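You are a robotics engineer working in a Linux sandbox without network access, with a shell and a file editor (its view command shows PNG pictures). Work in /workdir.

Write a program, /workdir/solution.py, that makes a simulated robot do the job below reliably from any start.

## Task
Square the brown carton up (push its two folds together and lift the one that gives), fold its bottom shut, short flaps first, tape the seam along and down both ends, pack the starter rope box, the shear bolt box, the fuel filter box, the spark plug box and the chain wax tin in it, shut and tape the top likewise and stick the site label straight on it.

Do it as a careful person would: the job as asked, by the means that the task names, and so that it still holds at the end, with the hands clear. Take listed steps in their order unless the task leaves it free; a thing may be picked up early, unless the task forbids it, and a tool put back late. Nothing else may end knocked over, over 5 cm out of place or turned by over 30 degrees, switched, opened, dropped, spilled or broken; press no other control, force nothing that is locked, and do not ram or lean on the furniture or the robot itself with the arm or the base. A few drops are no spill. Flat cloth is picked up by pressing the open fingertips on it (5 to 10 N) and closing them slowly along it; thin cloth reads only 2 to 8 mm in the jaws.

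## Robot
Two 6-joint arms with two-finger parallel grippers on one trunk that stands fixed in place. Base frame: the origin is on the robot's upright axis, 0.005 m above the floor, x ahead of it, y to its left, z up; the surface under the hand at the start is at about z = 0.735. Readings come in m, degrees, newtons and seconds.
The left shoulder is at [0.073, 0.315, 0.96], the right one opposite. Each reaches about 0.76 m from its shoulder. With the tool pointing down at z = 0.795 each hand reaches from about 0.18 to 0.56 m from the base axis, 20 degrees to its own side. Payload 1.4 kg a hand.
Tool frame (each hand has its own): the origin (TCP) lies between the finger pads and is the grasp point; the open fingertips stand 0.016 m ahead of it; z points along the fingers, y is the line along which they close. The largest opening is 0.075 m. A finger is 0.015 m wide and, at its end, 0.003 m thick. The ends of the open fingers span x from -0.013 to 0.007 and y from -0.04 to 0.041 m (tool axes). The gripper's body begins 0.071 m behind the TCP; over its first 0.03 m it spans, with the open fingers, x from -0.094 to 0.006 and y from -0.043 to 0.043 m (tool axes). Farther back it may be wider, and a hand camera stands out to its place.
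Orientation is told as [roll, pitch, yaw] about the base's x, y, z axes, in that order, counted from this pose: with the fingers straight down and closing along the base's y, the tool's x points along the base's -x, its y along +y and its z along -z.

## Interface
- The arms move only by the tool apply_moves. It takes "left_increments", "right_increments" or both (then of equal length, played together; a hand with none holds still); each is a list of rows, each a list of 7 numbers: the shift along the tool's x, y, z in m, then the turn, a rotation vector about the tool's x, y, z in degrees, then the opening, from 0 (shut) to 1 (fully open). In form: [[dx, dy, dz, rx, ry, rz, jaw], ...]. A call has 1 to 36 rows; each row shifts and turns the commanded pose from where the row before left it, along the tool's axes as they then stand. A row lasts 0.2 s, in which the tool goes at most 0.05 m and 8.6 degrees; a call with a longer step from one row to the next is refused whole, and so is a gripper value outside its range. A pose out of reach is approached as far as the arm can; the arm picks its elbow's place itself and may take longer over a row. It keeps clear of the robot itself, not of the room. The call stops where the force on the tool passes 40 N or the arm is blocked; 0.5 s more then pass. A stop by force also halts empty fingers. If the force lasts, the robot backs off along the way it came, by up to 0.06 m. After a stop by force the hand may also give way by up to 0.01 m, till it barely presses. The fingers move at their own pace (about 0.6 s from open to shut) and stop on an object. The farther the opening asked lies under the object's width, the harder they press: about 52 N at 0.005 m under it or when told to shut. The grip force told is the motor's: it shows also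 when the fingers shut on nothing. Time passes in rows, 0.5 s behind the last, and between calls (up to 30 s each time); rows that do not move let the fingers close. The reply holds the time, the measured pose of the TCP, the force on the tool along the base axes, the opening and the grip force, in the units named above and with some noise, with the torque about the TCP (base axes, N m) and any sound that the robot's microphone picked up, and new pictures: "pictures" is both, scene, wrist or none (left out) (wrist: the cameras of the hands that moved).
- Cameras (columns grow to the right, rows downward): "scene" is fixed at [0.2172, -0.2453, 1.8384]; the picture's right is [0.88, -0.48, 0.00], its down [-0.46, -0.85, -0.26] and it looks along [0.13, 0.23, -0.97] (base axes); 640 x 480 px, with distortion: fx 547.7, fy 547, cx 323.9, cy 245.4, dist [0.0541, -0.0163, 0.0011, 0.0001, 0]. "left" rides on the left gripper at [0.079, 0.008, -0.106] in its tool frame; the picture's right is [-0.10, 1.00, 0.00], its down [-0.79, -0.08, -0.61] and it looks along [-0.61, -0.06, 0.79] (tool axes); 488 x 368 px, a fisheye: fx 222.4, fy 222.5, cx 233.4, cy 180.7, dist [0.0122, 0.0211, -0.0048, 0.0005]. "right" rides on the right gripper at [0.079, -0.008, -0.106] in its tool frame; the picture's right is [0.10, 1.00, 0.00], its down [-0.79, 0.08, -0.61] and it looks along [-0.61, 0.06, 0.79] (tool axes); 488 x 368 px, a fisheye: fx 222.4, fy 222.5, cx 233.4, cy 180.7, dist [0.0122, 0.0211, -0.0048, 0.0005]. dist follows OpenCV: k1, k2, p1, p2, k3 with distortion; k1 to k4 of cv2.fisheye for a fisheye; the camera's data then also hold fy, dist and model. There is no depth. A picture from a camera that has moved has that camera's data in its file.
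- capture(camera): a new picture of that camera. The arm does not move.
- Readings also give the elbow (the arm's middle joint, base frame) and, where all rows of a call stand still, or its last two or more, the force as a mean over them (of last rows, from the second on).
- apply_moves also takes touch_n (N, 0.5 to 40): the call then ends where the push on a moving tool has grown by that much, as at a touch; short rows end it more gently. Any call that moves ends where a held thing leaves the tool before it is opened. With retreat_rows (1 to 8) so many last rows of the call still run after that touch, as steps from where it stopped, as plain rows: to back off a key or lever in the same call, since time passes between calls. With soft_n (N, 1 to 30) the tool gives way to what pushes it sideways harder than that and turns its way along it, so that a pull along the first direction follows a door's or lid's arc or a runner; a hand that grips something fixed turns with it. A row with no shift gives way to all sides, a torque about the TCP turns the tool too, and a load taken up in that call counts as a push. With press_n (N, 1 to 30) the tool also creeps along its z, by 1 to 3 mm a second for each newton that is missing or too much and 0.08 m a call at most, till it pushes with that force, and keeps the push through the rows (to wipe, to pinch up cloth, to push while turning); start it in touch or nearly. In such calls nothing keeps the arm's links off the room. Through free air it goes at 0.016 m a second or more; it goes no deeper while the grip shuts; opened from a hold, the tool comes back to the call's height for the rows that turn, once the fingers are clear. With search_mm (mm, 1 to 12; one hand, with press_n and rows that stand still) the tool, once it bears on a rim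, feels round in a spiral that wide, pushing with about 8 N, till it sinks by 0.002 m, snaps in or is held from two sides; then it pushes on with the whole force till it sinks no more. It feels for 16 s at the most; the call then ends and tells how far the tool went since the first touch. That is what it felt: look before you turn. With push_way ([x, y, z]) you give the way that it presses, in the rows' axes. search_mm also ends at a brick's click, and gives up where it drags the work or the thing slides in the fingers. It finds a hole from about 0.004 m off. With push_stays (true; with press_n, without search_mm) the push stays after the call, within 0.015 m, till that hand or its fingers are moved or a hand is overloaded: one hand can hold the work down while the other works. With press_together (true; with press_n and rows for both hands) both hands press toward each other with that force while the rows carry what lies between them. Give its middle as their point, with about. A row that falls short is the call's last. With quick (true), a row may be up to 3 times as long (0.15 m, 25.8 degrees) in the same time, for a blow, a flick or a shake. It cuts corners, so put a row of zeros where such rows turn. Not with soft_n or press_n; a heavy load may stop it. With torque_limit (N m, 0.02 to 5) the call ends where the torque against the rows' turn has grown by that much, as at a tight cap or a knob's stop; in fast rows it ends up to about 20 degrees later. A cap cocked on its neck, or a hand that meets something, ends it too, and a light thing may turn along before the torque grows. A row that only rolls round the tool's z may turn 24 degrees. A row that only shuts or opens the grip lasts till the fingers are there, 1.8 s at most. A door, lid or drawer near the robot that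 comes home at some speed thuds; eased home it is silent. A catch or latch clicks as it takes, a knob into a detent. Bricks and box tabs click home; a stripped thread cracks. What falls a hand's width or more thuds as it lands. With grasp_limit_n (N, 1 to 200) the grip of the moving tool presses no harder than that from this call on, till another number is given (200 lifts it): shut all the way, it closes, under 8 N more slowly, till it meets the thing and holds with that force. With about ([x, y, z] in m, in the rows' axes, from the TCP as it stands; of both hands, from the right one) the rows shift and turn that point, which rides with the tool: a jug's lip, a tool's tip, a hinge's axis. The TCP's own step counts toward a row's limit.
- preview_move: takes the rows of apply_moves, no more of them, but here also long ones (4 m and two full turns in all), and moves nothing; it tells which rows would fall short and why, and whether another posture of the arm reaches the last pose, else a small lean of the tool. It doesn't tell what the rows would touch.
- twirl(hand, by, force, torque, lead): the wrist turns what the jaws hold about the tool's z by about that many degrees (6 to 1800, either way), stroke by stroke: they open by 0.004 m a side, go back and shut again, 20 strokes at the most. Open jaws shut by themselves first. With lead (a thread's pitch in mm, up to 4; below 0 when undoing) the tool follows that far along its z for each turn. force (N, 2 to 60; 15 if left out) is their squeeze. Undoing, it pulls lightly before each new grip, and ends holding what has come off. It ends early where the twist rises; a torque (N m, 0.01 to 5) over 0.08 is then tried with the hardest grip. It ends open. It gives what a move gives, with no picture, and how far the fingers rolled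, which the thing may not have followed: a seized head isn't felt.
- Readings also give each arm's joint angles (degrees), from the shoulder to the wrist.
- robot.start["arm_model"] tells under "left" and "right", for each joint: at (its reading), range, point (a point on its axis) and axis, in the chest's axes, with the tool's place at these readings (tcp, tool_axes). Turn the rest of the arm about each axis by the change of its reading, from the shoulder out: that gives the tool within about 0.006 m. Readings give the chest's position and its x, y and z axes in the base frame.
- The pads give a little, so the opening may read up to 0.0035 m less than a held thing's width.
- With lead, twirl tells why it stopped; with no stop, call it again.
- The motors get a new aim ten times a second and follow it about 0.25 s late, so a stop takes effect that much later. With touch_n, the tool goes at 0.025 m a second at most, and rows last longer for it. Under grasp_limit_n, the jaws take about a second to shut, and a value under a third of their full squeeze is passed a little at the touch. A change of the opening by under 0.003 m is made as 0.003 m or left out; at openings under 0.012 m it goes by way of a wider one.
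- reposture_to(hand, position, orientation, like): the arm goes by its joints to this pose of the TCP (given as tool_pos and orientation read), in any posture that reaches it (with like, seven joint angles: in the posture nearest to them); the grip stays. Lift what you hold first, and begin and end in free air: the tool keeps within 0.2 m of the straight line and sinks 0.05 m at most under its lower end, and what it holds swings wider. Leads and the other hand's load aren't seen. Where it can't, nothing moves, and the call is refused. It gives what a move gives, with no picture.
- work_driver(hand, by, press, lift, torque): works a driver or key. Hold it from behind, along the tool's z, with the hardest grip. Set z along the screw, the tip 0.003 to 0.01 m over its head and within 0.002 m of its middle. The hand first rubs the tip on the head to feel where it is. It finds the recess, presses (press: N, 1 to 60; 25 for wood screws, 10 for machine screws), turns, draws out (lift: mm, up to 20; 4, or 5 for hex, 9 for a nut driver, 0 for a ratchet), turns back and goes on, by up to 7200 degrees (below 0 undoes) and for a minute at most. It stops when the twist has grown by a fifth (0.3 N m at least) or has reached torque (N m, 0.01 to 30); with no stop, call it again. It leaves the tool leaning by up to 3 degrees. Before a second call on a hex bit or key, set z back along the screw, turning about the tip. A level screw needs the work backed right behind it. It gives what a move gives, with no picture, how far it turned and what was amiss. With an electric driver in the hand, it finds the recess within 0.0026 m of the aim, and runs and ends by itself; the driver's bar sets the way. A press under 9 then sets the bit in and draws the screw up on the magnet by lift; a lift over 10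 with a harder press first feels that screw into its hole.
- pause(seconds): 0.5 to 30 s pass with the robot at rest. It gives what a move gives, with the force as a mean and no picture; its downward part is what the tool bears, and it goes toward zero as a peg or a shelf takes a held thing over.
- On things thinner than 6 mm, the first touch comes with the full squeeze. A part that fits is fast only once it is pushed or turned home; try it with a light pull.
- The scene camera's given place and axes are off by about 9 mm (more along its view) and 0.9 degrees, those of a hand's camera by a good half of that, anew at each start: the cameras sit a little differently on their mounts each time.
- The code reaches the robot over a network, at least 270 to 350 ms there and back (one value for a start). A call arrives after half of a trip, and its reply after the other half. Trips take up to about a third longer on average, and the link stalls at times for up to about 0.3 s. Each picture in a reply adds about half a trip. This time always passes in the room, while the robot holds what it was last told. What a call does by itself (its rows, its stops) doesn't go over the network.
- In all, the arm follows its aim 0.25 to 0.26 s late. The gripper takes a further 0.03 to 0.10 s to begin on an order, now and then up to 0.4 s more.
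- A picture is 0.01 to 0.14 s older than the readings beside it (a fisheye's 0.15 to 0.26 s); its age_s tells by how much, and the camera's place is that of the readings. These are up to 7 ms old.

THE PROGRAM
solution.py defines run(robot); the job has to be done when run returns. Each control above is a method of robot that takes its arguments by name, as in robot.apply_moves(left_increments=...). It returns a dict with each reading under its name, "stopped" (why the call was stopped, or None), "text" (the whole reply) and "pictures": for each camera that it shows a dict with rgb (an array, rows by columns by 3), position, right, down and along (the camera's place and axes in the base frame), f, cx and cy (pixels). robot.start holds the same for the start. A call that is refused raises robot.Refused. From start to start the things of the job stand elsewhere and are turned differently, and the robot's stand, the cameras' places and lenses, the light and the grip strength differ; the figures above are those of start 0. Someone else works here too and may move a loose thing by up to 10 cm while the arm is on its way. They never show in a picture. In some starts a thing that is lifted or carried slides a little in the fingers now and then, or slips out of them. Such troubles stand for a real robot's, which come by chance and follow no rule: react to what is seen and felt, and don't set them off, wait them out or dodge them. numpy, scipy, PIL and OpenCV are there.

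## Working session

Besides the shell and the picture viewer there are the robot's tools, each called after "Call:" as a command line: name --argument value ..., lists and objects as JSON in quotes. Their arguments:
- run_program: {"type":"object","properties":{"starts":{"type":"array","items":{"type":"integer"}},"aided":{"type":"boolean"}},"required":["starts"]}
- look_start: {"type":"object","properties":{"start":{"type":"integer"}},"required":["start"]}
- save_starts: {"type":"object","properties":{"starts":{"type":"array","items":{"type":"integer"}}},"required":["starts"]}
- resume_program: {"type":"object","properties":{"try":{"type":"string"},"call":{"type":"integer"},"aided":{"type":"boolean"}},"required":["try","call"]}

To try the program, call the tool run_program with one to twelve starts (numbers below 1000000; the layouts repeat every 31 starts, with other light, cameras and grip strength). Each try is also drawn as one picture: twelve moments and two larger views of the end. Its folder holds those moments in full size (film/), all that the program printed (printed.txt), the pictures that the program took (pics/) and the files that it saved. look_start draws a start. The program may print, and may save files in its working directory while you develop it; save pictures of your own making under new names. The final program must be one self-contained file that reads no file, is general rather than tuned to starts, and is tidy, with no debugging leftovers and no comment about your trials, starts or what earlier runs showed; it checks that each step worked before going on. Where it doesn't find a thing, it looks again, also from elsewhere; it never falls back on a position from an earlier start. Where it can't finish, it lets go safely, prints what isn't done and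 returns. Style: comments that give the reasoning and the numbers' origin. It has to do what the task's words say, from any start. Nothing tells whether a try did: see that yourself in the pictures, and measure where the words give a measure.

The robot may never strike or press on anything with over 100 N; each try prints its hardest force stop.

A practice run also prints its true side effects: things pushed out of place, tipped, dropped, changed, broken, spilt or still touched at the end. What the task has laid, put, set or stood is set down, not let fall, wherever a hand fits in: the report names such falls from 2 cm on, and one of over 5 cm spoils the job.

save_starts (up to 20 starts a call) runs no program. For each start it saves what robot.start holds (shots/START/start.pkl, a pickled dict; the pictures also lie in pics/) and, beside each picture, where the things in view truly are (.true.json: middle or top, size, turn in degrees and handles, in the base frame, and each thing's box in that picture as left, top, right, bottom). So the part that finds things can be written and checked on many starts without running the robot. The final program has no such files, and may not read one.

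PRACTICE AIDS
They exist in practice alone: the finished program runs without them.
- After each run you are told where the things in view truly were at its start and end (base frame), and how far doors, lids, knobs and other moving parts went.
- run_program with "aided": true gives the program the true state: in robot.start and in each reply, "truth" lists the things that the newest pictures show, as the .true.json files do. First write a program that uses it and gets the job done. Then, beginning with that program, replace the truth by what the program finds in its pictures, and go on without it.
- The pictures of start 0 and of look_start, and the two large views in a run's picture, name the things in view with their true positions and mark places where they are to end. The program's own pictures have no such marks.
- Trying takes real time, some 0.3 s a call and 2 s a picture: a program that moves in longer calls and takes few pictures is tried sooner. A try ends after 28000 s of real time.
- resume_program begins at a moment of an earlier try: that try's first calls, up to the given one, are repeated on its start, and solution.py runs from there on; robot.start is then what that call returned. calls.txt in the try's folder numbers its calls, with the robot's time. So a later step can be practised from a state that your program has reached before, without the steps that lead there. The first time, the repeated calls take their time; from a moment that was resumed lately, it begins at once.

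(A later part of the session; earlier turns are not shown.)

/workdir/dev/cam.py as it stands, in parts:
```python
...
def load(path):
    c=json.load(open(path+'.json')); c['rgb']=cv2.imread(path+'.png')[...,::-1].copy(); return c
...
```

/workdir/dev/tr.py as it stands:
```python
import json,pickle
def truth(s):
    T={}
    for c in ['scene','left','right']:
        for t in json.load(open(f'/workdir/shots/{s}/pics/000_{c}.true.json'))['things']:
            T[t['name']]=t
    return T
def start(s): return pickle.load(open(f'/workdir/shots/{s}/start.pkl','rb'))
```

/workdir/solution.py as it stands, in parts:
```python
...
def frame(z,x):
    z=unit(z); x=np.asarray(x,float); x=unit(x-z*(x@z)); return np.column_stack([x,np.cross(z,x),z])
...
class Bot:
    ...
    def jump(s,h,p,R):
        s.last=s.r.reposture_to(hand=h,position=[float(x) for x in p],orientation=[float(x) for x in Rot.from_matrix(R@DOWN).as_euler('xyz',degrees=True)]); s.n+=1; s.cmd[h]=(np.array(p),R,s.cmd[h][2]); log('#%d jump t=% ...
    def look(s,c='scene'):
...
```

View /workdir/v/a.png

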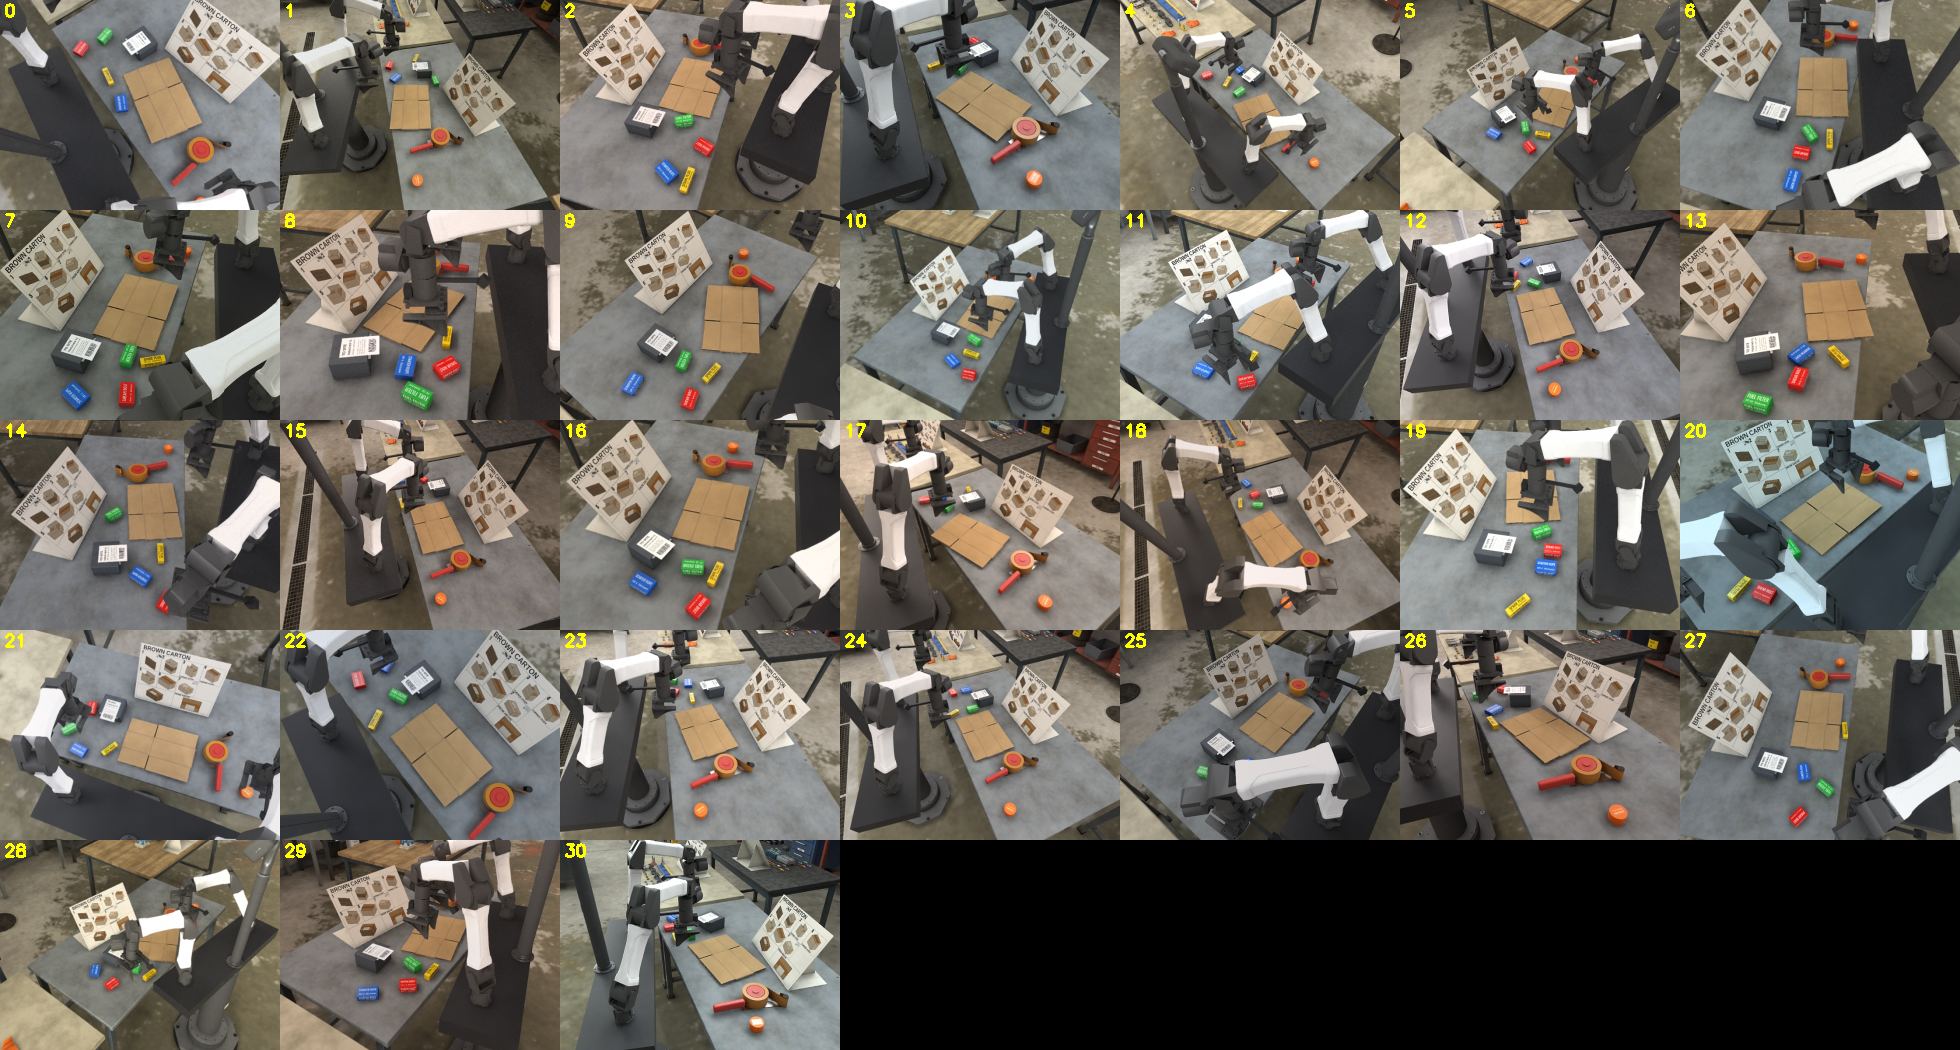

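```bash
mkdir -p /workdir/src && cd /workdir/src && cat > a_geometry.py <<'EOF'
"""Square up a carton, fold and tape its bottom, pack it, fold and tape its top, label it.

Lengths are in metres, angles in degrees, forces in newtons; a pose is a 4 x 4 matrix.
"""
import itertools
from collections import namedtuple

import cv2
import numpy as np
from scipy.linalg import block_diag
from scipy.sparse import coo_matrix
from scipy.sparse.csgraph import connected_components
from scipy.spatial.transform import Rotation


class Failed(Exception):
    """A step did not do what it should."""


# ---------------------------------------------------------------- geometry

X, Y, Z = np.eye(3)
inv = np.linalg.inv


def cos(degrees):
    return np.cos(np.radians(degrees))


def sin(degrees):
    return np.sin(np.radians(degrees))


def norm(v):
    return np.linalg.norm(v, axis=-1)


def unit(v):
    return v / np.maximum(norm(v), 1e-12)[..., None]


def wrap(degrees, period=360):
    return (degrees + period / 2) % period - period / 2


def shift(x=0.0, y=0.0, z=0.0):
    pose = np.eye(4)
    pose[:3, 3] = x, y, z
    return pose


def turn(axis, degrees):
    """A turn about X, Y or Z; an array of angles gives an array of poses."""
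    i, j = (np.argmax(axis) + [1, 2]) % 3
    pose = np.zeros(np.shape(degrees) + (4, 4)) + np.eye(4)
    pose[..., i, i] = pose[..., j, j] = cos(degrees)
    pose[..., j, i] = sin(degrees)
    pose[..., i, j] = -pose[..., j, i]
    return pose


def nudge(change):
    """The pose for a shift and a rotation vector, six numbers in all."""
    pose = shift(*change[:3])
    pose[:3, :3] = Rotation.from_rotvec(change[3:6], degrees=True).as_matrix()
    return pose


def change_of(a, b):
    """The six numbers for which a @ nudge(...) is b."""
    step = inv(a) @ b
    return np.r_[step[:3, 3], Rotation.from_matrix(step[:3, :3]).as_rotvec(degrees=True)]


def between(a, b, share):
    return a @ nudge(change_of(a, b) * share)


def placed(x, y, z, yaw):
    return shift(x, y, z) @ turn(Z, yaw)


def yaw_of(pose):
    return np.degrees(np.arctan2(pose[1, 0], pose[0, 0]))


def apply(pose, points):
    return np.asarray(points, float) @ pose[:3, :3].T + pose[:3, 3]


# ---------------------------------------------------------------- the arms' kinematics

# Sizes and ranges are those of robot.start["arm_model"]. Its third joint never moves and is left
# out; the forearm is cranked against the elbow's reading.
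SIDES = {"left": 1, "right": -1}
UPPER_ARM, FOREARM, WRIST_LINK, CRANK = 0.264, 0.2522, 0.0738, 13.76
WRIST_TO_TCP = np.array([0.044, 0.0, 0.1664])
JOINT_LOW = np.array([-148, -88, 2, -88, 2, -118])
JOINT_HIGH = np.array([173, 118, 175, 88, 178, 118])
TIP = 0.016  # the fingertips stand this far ahead of the TCP
OPENING = 0.075


def shoulder(side):
    return np.array([0.06, 0.3 * side, 0.96])


def links(side, q):
    """The frames of the six joints and of the tool, for joint angles of shape (..., 6)."""
    q = np.moveaxis(np.asarray(q, float), -1, 0)
    steps = [shift(*shoulder(side)) @ turn(Z, -side * q[0]),
             shift(0.02) @ turn(Y, q[1]),
             shift(z=UPPER_ARM) @ turn(Y, q[2] - CRANK),
             shift(z=FOREARM) @ turn(Y, q[3] + CRANK),
             shift(z=WRIST_LINK) @ turn(X, -side * (q[4] - 90)),
             turn(Z, -side * q[5]),
             shift(*WRIST_TO_TCP)]
    return np.stack(list(itertools.accumulate(steps, np.matmul)), -3)


def joints_for(side, tool):
    """Joint angles for tool poses, and their margin: degrees to a stop or mm to full stretch."""
    tool = np.asarray(tool)
    wrist = tool[..., :3, 3] - tool[..., :3, :3] @ WRIST_TO_TCP - shoulder(side)
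    swing = np.degrees(np.arctan2(wrist[..., 1], wrist[..., 0]))
    local = turn(Z, -swing) @ tool
    slope = np.degrees(np.arctan2(local[..., 0, 2], local[..., 2, 2])) % 360
    bend = np.degrees(np.arcsin(np.clip(-local[..., 1, 2], -1, 1)))
    roll = np.degrees(np.arctan2(local[..., 1, 0], local[..., 1, 1]))
    out = norm(wrist[..., :2]) - 0.02 - WRIST_LINK * sin(slope)
    up = wrist[..., 2] - WRIST_LINK * cos(slope)
    span = np.hypot(out, up)
    elbow = (span ** 2 - UPPER_ARM ** 2 - FOREARM ** 2) / (2 * UPPER_ARM * FOREARM)
    elbow = np.degrees(np.arccos(np.clip(elbow, -1, 1)))
    lift = np.degrees(np.arctan2(out, up)
                      - np.arctan2(FOREARM * sin(elbow), UPPER_ARM + FOREARM * cos(elbow)))
    q = np.stack([-side * swing, lift, elbow + CRANK, slope - lift - elbow - CRANK,
                  90 - side * bend, -side * roll], -1)
    margin = np.minimum(q - JOINT_LOW, JOINT_HIGH - q).min(-1)
    return q, np.minimum(margin, (UPPER_ARM + FOREARM - span) * 1000)


def torques(side, frames, point, force):
    """The joint torques that a force at a point (both in the base frame) gives."""
    axes = frames[range(6), :3, [2, 1, 1, 1, 0, 2]] * np.c_[[-side, 1, 1, 1, -side, -side]]
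    return (axes * np.cross(point - frames[:6, :3, 3], force)).sum(-1)


def own_weight(side, frames):
    """Joint torques from the links' weights (estimated from their sizes), each at its middle."""
    ends = frames[:, :3, 3]
    middles = np.vstack([(ends[1:5] + ends[2:6]) / 2, apply(frames[5], [0.015, 0, 0.075])])
    weights = np.array([12.7, 9.8, 4.4, 3.9, 6.9])
    each = torques(side, frames, middles[:, None], -weights[:, None, None] * Z)
    return np.tril(each, 1).sum(0)


def hand(point, yaw=0.0, pitch=0.0, lean=0.0):
    """The tool pose with the fingertips at a point. From straight down, the fingers are swung to
    the left by lean, forward by pitch, and the whole is turned about the upright by yaw."""
    return placed(*point, yaw) @ turn(Y, -pitch) @ turn(X, lean) @ turn(Y, 180) @ shift(z=-TIP)
EOF
cd /workdir && cat > dev/cal/pick.py <<'EOF'
exec(open('/workdir/src/a_geometry.py').read())
np.set_printoptions(precision=3,suppress=True,linewidth=200)
rng=np.random.default_rng(0)
def mount(s):
    M=shift(.079,.008*s,-.106);M[:3,:3]=np.array([[-.1*s,1,0],[-.79,-.08*s,-.61],[-.61,-.06*s,.79]]).T;u,_,v=np.linalg.svd(M[:3,:3]);M[:3,:3]=u@v;return M
def D(s,q,tip=False):
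    def f(x):
        k=0 if s>0 else 12;T=nudge(x[24:30])@links(s,q+x[k:k+6])[-1]
        if not tip: T=T@mount(s)@nudge(x[k+6:k+12])
        T[:3,3]*=1+x[30];return T
    T=f(np.zeros(31));return np.array([change_of(T,f(e*1e-4))/1e-4 for e in np.eye(31)]).T
W=1/np.array([.001]*3+[.08]*3)
def info(q): return sum((D(s,q)*W[:,None]).T@(D(s,q)*W[:,None]) for s in(1,-1))
P0=np.diag(1/np.array(([1.5,.5,.5,2.5,2.5,2.5]+[.003]*3+[.35]*3)*2+[1]*3+[30]*3+[1])**2)
work=[D(s,joints_for(s,hand([rng.uniform(.35,.55),s*rng.uniform(-.05,.2),rng.uniform(.75,.95)],-s*rng.uniform(0,90),rng.uniform(0,45),-s*rng.uniform(0,45)))[0],True)[:3] for s in(1,-1) for _ in range(10)]
Wk=sum(w.T@w for w in work)/20*1e6;Wk[27,27]+=8;Wk[28,28]+=8
targets=[(.3,.5),(.55,.55),(.33,.25),(.6,.3),(.42,.05),(.55,-.05),(.3,0),(.45,.35),(.45,-.15)]
C=[]
for t in targets:
    c=[]
    while len(c)<60:
        a=(rng.integers(-20,14)*5,rng.integers(-3,10)*5,rng.integers(-9,10)*5);p=np.array([rng.uniform(.26,.45),rng.uniform(.15,.6),rng.uniform(.9,1.05)]).round(2);T=hand(p,*a);q,m=joints_for(1,T);L=links(1,q);K=T@mount(1)
        d=apply(inv(K),[*t,.735]);r=norm(d);d/=r
        if m>14 and .3<r<.52 and K[0,3]>.2 and K[1,3]>.14 and K[2,3]>1. and L[4,1,3]>.16 and L[4,0,3]<.45 and abs(d[0])<.4 and -.45<d[1]<-.15 and q[2]<140 and abs(q[4]-90)<55: c.append((q,info(q),p,a,K[:3,3]))
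    C.append(c)
def cost(I): return np.trace(inv(P0+sum(c[i][1] for c,i in zip(C,I)))@Wk)
I=[0]*len(C);print(cost(I)**.5)
for _ in range(4):
    for k in range(len(C)): I[k]=min(range(60),key=lambda i:cost(I[:k]+[i]+I[k+1:]))
print(cost(I)**.5,np.sqrt(np.diag(inv(P0+sum(c[i][1] for c,i in zip(C,I))))))
S=[c[i] for c,i in zip(C,I)];Dm=np.array([[np.abs(a[0]-b[0]).max() for a in S] for b in S])
o=min(itertools.permutations(range(len(S))),key=lambda o:Dm[o[:-1],o[1:]].sum())
for i in o: print(S[i][0].round().astype(int).tolist(),S[i][2],np.array(S[i][3]),S[i][4],targets[i])
EOF
python3 dev/cal/pick.py; python3 - <<'EOF'
import sys;sys.path.insert(0,'/workdir/dev')
from tr import *
import numpy as np
for h in('left','right'):
    P=np.array([start(s)[h+'_tool_pos']+start(s)[h+'_orientation'] for s in range(31)]);print(P.min(0),P.max(0))
for n in ['starter rope box','shear bolt box','fuel filter box','spark plug box','chain wax tin','red tape gun','site label']:
    P=np.array([truth(s)[n]['centre'] for s in range(31) if n in truth(s)]);print(n,len(P),P.min(0),P.max(0))
print(set(k for s in range(31) for k in truth(s)))
EOF
```

```text
1.5935998989056321
1.0277126982284355 [0.092 0.143 0.249 0.213 0.052 0.339 0.001 0.001 0.001 0.036 0.208 0.268 0.092 0.143 0.249 0.213 0.052 0.339 0.001 0.001 0.001 0.036 0.208 0.268 0.001 0.001 0.001 0.034 0.036 0.08  0.001]
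[18, 10, 80, 70, 120, 23] [0.42 0.26 1.04] [ 5 30 20] [0.296 0.215 1.102] (0.6, 0.3)
[1, 8, 118, 65, 134, 23] [0.27 0.41 0.92] [15  5 45] [0.207 0.31  1.005] (0.3, 0.5)
[-43, 22, 64, 68, 92, -7] [0.37 0.6  1.03] [35 25  5] [0.271 0.527 1.107] (0.55, 0.55)
[-61, 20, 101, 70, 44, 6] [0.31 0.47 0.95] [ 65 -15 -45] [0.203 0.459 1.048] (0.45, 0.35)
[-36, -9, 137, 36, 45, 42] [0.33 0.31 0.93] [ 65 -15 -45] [0.223 0.299 1.028] (0.33, 0.25)
[3, 32, 88, 72, 44, 4] [0.37 0.15 0.93] [  0 -15 -45] [0.315 0.242 1.028] (0.45, -0.15)
[17, -19, 130, 12, 81, -46] [0.43 0.19 1.01] [-85  40  45] [0.339 0.302 1.03 ] (0.55, -0.05)
[51, -36, 126, 51, 100, -46] [0.26 0.15 1.02] [-100   20   35] [0.217 0.269 1.091] (0.3, 0)
[-15, 15, 90, 73, 50, -92] [0.42 0.31 0.97] [-80  40   5] [0.393 0.447 1.013] (0.42, 0.05)
[ 0.166   0.12    0.9465 -0.5    -0.6    -0.8   ] [0.3586 0.6282 1.0206 0.9    1.     0.3   ]
[ 0.2567 -0.5476  0.9463 -1.     -0.6    -0.3   ] [0.3866 0.0504 1.0234 0.9    0.9    0.4   ]
starter rope box 31 [0.269 0.073 0.742] [0.668 0.606 0.761]
shear bolt box 31 [0.243 0.166 0.745] [0.616 0.592 0.764]
fuel filter box 31 [0.286 0.079 0.749] [0.731 0.534 0.768]
spark plug box 31 [0.239 0.026 0.743] [0.559 0.588 0.762]
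chain wax tin 31 [ 0.166 -0.647  0.748] [ 0.66  -0.261  0.766]
red tape gun 12 [ 0.392 -0.518  0.761] [ 0.584 -0.124  0.778]
site label 31 [ 0.465 -0.002  0.805] [0.742 0.498 0.824]
{'brown carton left top flap', 'site label', 'starter rope box', 'brown carton back wall', 'brown carton left wall', 'brown carton front top flap', 'brown carton front bottom flap', 'brown carton right top flap', 'brown carton left bottom flap', 'brown carton inside', 'spark plug box', 'red tape gun', 'chain wax tin', 'brown carton right bottom flap', 'brown carton back top flap', 'fuel filter box', 'brown carton back bottom flap', 'brown carton', 'label feeder', 'brown carton right wall', 'shear bolt box'}
```

```bash
cd /workdir/src && cat > b_motion.py <<'EOF'


# ---------------------------------------------------------------- moving the arms

# The joints give like springs (degrees per N m, from 80 and 10 N m per radian), and friction makes
# them trail their command by TRAIL. Unseen by the motors, the links bend by a further 7 % of that
# give and the gears have a little play. All this is fed forward, so that a hand gets to where it
# is sent and pushes there with the force that is asked.
GIVE = np.degrees(1 / np.array([80, 80, 80, 10, 10, 10]))
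TRAIL = np.array([0.2, 0.68, 0.6, 0.46, 0.41, 0.37])
BEND, PLAY = 0.07 * GIVE, 0.12
NO_FORCE = np.zeros(3)
FINGERTIP = TIP * Z

# Where a hand is to go: the tool's pose, the jaws' gap (None keeps it), the force that it is to
# exert there (base axes) and the point of the tool frame that exerts it.
Aim = namedtuple("Aim", "pose gap force at", defaults=(None, NO_FORCE, FINGERTIP))
# What a hand carries: its weight, its centre of mass and its balls, in the tool frame.
Load = namedtuple("Load", "weight centre balls", defaults=(0.0, FINGERTIP, np.zeros((0, 4))))


class Arm:
    """One arm: what it was last told, what it reads, and how its readings are off."""

    def __init__(self, name, reply):
        self.name, self.side = name, SIDES[name]
        self.zero_error = np.zeros(6)
        self.heading = np.zeros(6)  # the way each joint last went, from -1 to 1
        self.load = Load()
        self.read(reply)
        self.command = self.read_pose
        self.mount = inv(self.read_pose) @ camera_pose(reply["pictures"][name])
        self.aim = Aim(self.read_pose, OPENING)
        self.motor_aim = self.read_joints

    def read(self, reply):
        self.read_pose = shift(*reply[self.name + "_tool_pos"])
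        turned = Rotation.from_euler("xyz", reply[self.name + "_orientation"], degrees=True)
        self.read_pose[:3, :3] = turned.as_matrix() * [-1, 1, -1]
        self.read_joints = np.delete(reply[self.name + "_joint angles"], 2)
        self.gap = reply[self.name + "_finger_gap"]
        self.felt = np.array(reply[self.name + "_force"])

    def strain(self, q, aim):
        """The joint torques from load and push, and the joints' unread bending with them."""
        frames = links(self.side, q)
        outer = (torques(self.side, frames, apply(frames[-1], aim.at), -aim.force)
                 + torques(self.side, frames, apply(frames[-1], self.load.centre),
                           -self.load.weight * Z))
        total = outer + own_weight(self.side, frames)
        # The play is taken up the way the torque goes; an unloaded link lags behind its motor.
        return outer, BEND * total + PLAY * np.tanh(total * GIVE * 9 - self.heading * 2)

    @property
    def joints(self):
        q = self.read_joints + self.zero_error
        return q + self.strain(q, self.aim)[1]

    @property
    def pose(self):
        return links(self.side, self.joints)[-1]

    @property
    def tip(self):
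        return apply(self.pose, FINGERTIP)

    def command_for(self, aim):
        q, margin = joints_for(self.side, aim.pose)
        if margin < -4:  # more than any zero error could make up for
            raise Failed(f"the {self.name} hand cannot reach that far")
        outer, bent = self.strain(q, aim)
        q = q - self.zero_error - GIVE * outer
        self.heading = np.clip(self.heading + (q - self.motor_aim) / 0.12, -1, 1)
        self.motor_aim = q
        # The elbow is kept a little bent: stretched, it could go over to the other side.
        q = np.clip(q - bent + TRAIL * self.heading, JOINT_LOW + [1, 1, 18, 1, 1, 1], JOINT_HIGH - 1)
        return links(self.side, q)[-1]


def blend(a, b, share):
    """An aim part of the way from a to b; b's point of action goes along a straight line."""
    at = shift(*b.at)
    return Aim(between(a.pose @ at, b.pose @ at, share) @ inv(at), b.gap,
               a.force + (b.force - a.force) * share, b.at)


def rows_needed(a, b, step, swing):
    change = change_of(a, b)
    return int(max(norm(change[:3]) / step, norm(change[3:]) / swing) + 0.999)


class Rig:
    """The robot with both its arms."""

    def __init__(self, robot):
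        self.robot = robot
        self.left, self.right = self.arms = [Arm(name, robot.start) for name in SIDES]

    def call(self, control, **arguments):
        try:
            reply = getattr(self.robot, control)(**arguments)
        except self.robot.Refused as refusal:
            raise Failed(f"{control} was refused: {refusal}") from refusal
        for arm in self.arms:
            arm.read(reply)
        return reply

    def move(self, paths, speed=0.12, rest=0, **options):
        """Take arms through their lists of aims, in step with each other, and then stand still
        for some rows. Returns the last reply, with all that was heard on the way."""
        rows = {arm: [] for arm in paths}
        before = {arm: (arm.aim, arm.command) for arm in paths}
        try:
            for k in range(max(map(len, paths.values())) + rest):
                self.add_rows(rows, {arm: path[min(k, len(path) - 1)]
                                     for arm, path in paths.items()}, speed)
        except Failed:
            for arm in paths:
                arm.aim, arm.command = before[arm]
            raise
        heard, count = "", max(map(len, rows.values()))
        for first in range(0, count, 36):
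            part = {arm.name + "_increments": rows[arm][first:first + 36] for arm in paths}
            reply = self.call("apply_moves", **part, **options)
            heard += str(reply.get("heard") or "")
            if reply["stopped"] or any("out of reach" in key for key in reply):
                self.lose_track(paths)
                raise Failed(f"a move ended early ({reply['stopped'] or 'out of reach'})")
        return dict(reply, heard=heard)

    @staticmethod
    def add_rows(rows, goals, speed):
        """Rows of 0.2 s to the goals; a turn counts as a shift 0.2 m from its axis, and a force
        builds up by 2 N a row at most."""
        starts = {arm: arm.aim for arm in goals}
        count = max(max(rows_needed(arm.aim.pose, goal.pose, 0.2 * speed, np.degrees(speed)),
                        int(norm(goal.force - arm.aim.force) / 2), 1)
                    for arm, goal in goals.items())
        for k in range(count):
            commands = {}
            for arm, goal in goals.items():
                goal = goal._replace(gap=arm.aim.gap if goal.gap is None else goal.gap)
                arm.aim = blend(starts[arm], goal, (k + 1) / count)
                commands[arm] = arm.command_for(arm.aim)
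            parts = max(1, *(rows_needed(arm.command, commands[arm], 0.049, 8.5) for arm in goals))
            for arm, command in commands.items():
                poses = [between(arm.command, command, n / parts) for n in range(parts + 1)]
                rows[arm] += [[*change_of(a, b).tolist(), float(arm.aim.gap / OPENING)]
                              for a, b in zip(poses, poses[1:])]
                arm.command = command

    def lose_track(self, arms):
        """After a broken-off call the command is unknown; going to the pose as read sets it."""
        for arm in arms:
            pose = arm.command = arm.read_pose
            angles = Rotation.from_matrix(pose[:3, :3] * [-1, 1, -1]).as_euler("xyz", degrees=True)
            try:
                self.call("reposture_to", hand=arm.name, position=pose[:3, 3].tolist(),
                          orientation=angles.tolist())
            except Failed:
                pass  # a stop by force has itself put the command there
            arm.aim = Aim(arm.pose, arm.aim.gap)

    def swing(self, routes, gap=None):
        """Take arms along lines between joint angles, easing in and out."""
        routes = {arm: np.array([joints_for(arm.side, arm.aim.pose)[0], *route])
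                  for arm, route in routes.items()}
        # A degree of the big joints moves the hand about twice as far as one of the wrist.
        along = {arm: np.r_[0, np.cumsum(norm(np.diff(route, axis=0) * [1.7, 1.7, 1.4, 1, 1, 1]))]
                 for arm, route in routes.items()}
        count = int(max(way[-1] for way in along.values()) / 9) + 4
        shares = np.cumsum(np.minimum(np.minimum(np.arange(count) + 1, count - np.arange(count)), 4))
        paths = {}
        for arm, route in routes.items():
            at = shares / shares[-1] * along[arm][-1]
            joints = np.column_stack([np.interp(at, along[arm], column) for column in route.T])
            paths[arm] = [Aim(pose, gap) for pose in links(arm.side, joints)[:, -1]]
        return self.move(paths, speed=0.5)

    def look(self, arms=None):
        """New views from the hands' cameras. A picture is up to 0.26 s old and the arm trails by
        as much again, so the arms first stand still."""
        arms = arms or self.arms
        reply = self.move({arm: [arm.aim] for arm in arms}, pictures="wrist")
        return [View(reply["pictures"][arm.name], arm, self.arms) for arm in arms]
EOF
cat > c_cameras.py <<'EOF'


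# ---------------------------------------------------------------- the cameras and their calibration

def camera_pose(picture):
    pose = shift(*picture["position"])
    axes = np.column_stack([picture["right"], picture["down"], picture["along"]])
    pose[:3, :3] = Rotation.from_matrix(axes).as_matrix()
    return pose


class View:
    """A picture from a hand's fisheye camera, with the state of both arms when it was taken."""

    def __init__(self, picture, arm, arms):
        self.rgb = np.ascontiguousarray(picture["rgb"], np.uint8)
        self.focal = np.array([picture["f"], picture["fy"]])
        self.centre = np.array([picture["cx"], picture["cy"]])
        self.lens = np.r_[picture["dist"][::-1], 1]
        self.arm = arm
        self.states = {each: (each.joints - each.zero_error, each.gap) for each in arms}
        self.maps = {}

    def joints(self, arm):
        return self.states[arm][0] + arm.zero_error

    @property
    def pose(self):
        return links(self.arm.side, self.joints(self.arm))[-1] @ self.arm.mount

    def pixels(self, points):
        """Where points of the camera's frame show."""
        angle = np.minimum(np.arctan2(norm(points[..., :2]), points[..., 2]), 1.6)
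        radius = angle * np.polyval(self.lens, angle ** 2)
        return unit(points[..., :2]) * radius[..., None] * self.focal + self.centre

    def rays(self, pixels):
        flat = (pixels - self.centre) / self.focal
        angles = np.linspace(0, 1.6, 400)
        angle = np.interp(norm(flat), angles * np.polyval(self.lens, angles ** 2), angles)[..., None]
        return np.concatenate([unit(flat) * np.sin(angle), np.cos(angle)], -1)


def features(view, sisters):
    """SIFT features as rays and descriptors. What stays dark in all pictures of one camera is its
    own gripper or the lens's rim, and is left out."""
    usual = np.percentile([other.rgb[..., 1] for other in sisters], 85, axis=0)
    free = cv2.erode(np.uint8(usual > 0.6 * np.median(usual)), np.ones((9, 9)))
    sift = cv2.SIFT_create(1500, contrastThreshold=0.015)
    points, marks = sift.detectAndCompute(cv2.cvtColor(view.rgb, cv2.COLOR_RGB2GRAY), free)
    # OpenCV's doubling of the picture moves its key points by a quarter of a pixel.
    return (view.rays(np.array([point.pt for point in points]) - 0.25),
            np.sqrt(marks / marks.sum(1, keepdims=True)))


def matches(one, two, pose_one, pose_two):
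    """Index pairs of features that look alike and agree with one motion of the camera."""
    alike = one[1] @ two[1].T
    i, j = np.arange(len(alike)), alike.argmax(1)
    best, mutual = alike[i, j], alike.argmax(0)[j] == i
    alike[i, j] = 0
    a, b = one[0] @ pose_one[:3, :3].T, two[0][j] @ pose_two[:3, :3].T
    roughly = np.abs(np.cross(a, b) @ unit(pose_two[:3, 3] - pose_one[:3, 3])) < 0.25
    keep = mutual & (1 - best < 0.7 * (1 - alike.max(1))) & roughly & ((a * b).sum(1) > 0.5)
    if keep.sum() < 15:
        return np.zeros((0, 2), int)
    a, b = one[0][keep], two[0][j[keep]]
    _, agree = cv2.findEssentialMat(a[:, :2] / a[:, 2:], b[:, :2] / b[:, 2:], np.eye(3),
                                    cv2.RANSAC, 0.99, 0.008)
    return np.c_[i, j][keep][(agree[:, 0] > 0) & (agree.sum() >= 12)]


def sightings(views):
    """For each sighting of a point seen three times or more: its view, its point and its ray."""
    found = [features(view, [v for v in views if v.arm is view.arm]) for view in views]
    poses = [view.pose for view in views]
    first = np.cumsum([0] + [len(rays) for rays, _ in found])
    pairs = np.vstack([matches(found[a], found[b], poses[a], poses[b]) + first[[a, b]]
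                       for a, b in itertools.combinations(range(len(views)), 2)])
    graph = coo_matrix((np.ones(len(pairs)), pairs.T), shape=(first[-1], first[-1]))
    point = connected_components(graph, directed=False)[1]
    keep = np.bincount(point)[point] >= 3
    return (np.repeat(np.arange(len(views)), np.diff(first))[keep],
            np.unique(point[keep], return_inverse=True)[1],
            np.vstack([rays for rays, _ in found])[keep])


def gather(shape, index, values):
    total = np.zeros(shape + values.shape[1:])
    np.add.at(total, index, values)
    return total


def calibrate(views, arms):
    """Find each arm's joint zeros and its camera's true seat by bundle adjustment on the room.

    Every camera pose is free, but tied to the pose that the corrected arm would give it; the two
    shoulders thus fix the frame. Returns the share of sightings that fit within a pixel or so.
    """
    seen, point, ray = sightings(views)
    count, points = len(views), point.max() + 1

    def carried(view, errors):
        own = errors.reshape(2, 12)[arms.index(view.arm)]
        return (links(view.arm.side, view.joints(view.arm) + own[:6])[-1]
                @ view.arm.mount @ nudge(own[6:]))

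    # How far zeros and seats are said to be off, and what the play leaves unexplained.
    doubt = np.tile([1.5, 0.5, 0.5, 2.5, 2.5, 2.5] + [0.003] * 3 + [0.35] * 3, 2)
    slack = np.tile([0.0006] * 3 + [0.08] * 3, count)
    errors = np.zeros(24)
    poses = np.array([view.pose for view in views])
    effect = np.vstack([np.transpose([change_of(pose, carried(view, e * 1e-4)) / 1e-4
                                      for e in np.eye(24)]) for view, pose in zip(views, poses)])
    tie = np.hstack([np.eye(6 * count), -effect]) / slack[:, None]
    where = gather((points,), point, (poses[seen] @ np.c_[ray, np.ones(len(ray))][..., None])[:, :3, 0])
    where /= np.bincount(point)[:, None]
    for sweep in range(36):
        axes = poses[seen, :3, :3]
        local = ((where[point] - poses[seen, :3, 3])[:, None] @ axes)[:, 0]
        toward = unit(local)
        miss = (toward - ray)[..., None]
        # Sightings count less the more they miss, on a scale that shrinks to under a pixel.
        scale = max(0.003, 0.1 * 0.8 ** sweep)
        weight = (1 / (1 + (norm(toward - ray) / scale) ** 2) / max(0.002, scale / 3) ** 2)[:, None, None]
        across = (np.eye(3) - toward[:, :, None] * toward[:, None]) / norm(local)[:, None, None]
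        by_point = across @ axes.mT
        by_pose = np.dstack([-across, np.radians(np.cross(np.eye(3), toward[:, None]))])
        # The points are eliminated from the normal equations, with a damping by their distance.
        distance = norm(where - poses[:, :3, 3].mean(0))
        loose = inv(gather((points,), point, weight * by_point.mT @ by_point)
                    + np.eye(3) / (0.15 * distance[:, None, None]) ** 2)
        pull = gather((points,), point, weight * by_point.mT @ miss)
        shared = gather((count, points), (seen, point), weight * by_pose.mT @ by_point)
        passed, shared = (m.swapaxes(1, 2).reshape(6 * count, -1) for m in (shared @ loose, shared))
        normal = block_diag(*gather((count,), seen, weight * by_pose.mT @ by_pose)) - passed @ shared.T
        slope = gather((count,), seen, weight * by_pose.mT @ miss).ravel() - passed @ pull.ravel()
        apart = np.ravel([change_of(carried(view, errors), pose) for view, pose in zip(views, poses)])
        step = -np.linalg.solve(block_diag(normal, np.diag(doubt ** -2)) + tie.T @ tie,
                                np.r_[slope, errors / doubt ** 2] + tie.T @ (apart / slack))
        step *= sweep > 2  # the points find their rough distance first
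        errors += step[-24:]
        poses = poses @ [nudge(change) for change in step[:-24].reshape(count, 6)]
        stride = -(loose @ (pull + (step[:-24] @ shared).reshape(points, 3, 1)))[..., 0]
        where += unit(stride) * np.minimum(norm(stride), 0.4 * distance)[:, None]
    for arm, own in zip(arms, errors.reshape(2, 12)):
        arm.zero_error = arm.zero_error + own[:6]
        arm.mount = arm.mount @ nudge(own[6:])
        arm.aim = arm.aim._replace(pose=arm.pose)
    return np.mean(norm(toward - ray) < 0.006)


# Joint angles, alike for both arms, from which the cameras see the whole table from 0.3 m up.
# They differ enough in every joint to tell the joints' zero errors apart.
SURVEY = [[18, 10, 80, 70, 120, 23], [1, 8, 118, 65, 134, 23], [-43, 22, 64, 68, 92, -7],
          [-61, 20, 101, 70, 44, 6], [-36, -9, 137, 36, 45, 42], [3, 32, 88, 72, 44, 4],
          [17, -19, 130, 12, 81, -46], [51, -36, 126, 51, 100, -46], [-15, 15, 90, 73, 50, -92]]
EOF
cat > /workdir/dev/x_survey.py <<'EOF'
import pickle
def run(robot):
    rig=Rig(robot);views=[]
    for q in SURVEY:
        rig.swing({a:[q] for a in rig.arms},gap=0);views+=rig.look()
    st=[dict(v.__dict__,arm=v.arm.name,states={a.name:s for a,s in v.states.items()}) for v in views]
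    pickle.dump((st,{a.name:{k:x for k,x in a.__dict__.items() if k not in('aim','load')} for a in rig.arms}),open('survey.pkl','wb'))
EOF
cd /workdir; cat src/a_geometry.py src/b_motion.py src/c_cameras.py dev/x_survey.py > solution.py; python3 -c "
import numpy;print(numpy.__version__)
exec(open('solution.py').read())
import pickle
class R:
    start=pickle.load(open('shots/0/start.pkl','rb'));Refused=KeyError
    def apply_moves(s,**k): print(len(k['left_increments']),end=' ');return s.start
import os;os.chdir('/tmp');run(R())"
```

```text
2.3.5
19 1 10 1 17 1 12 1 14 1 18 1 19 1 12 1 22 1 
```

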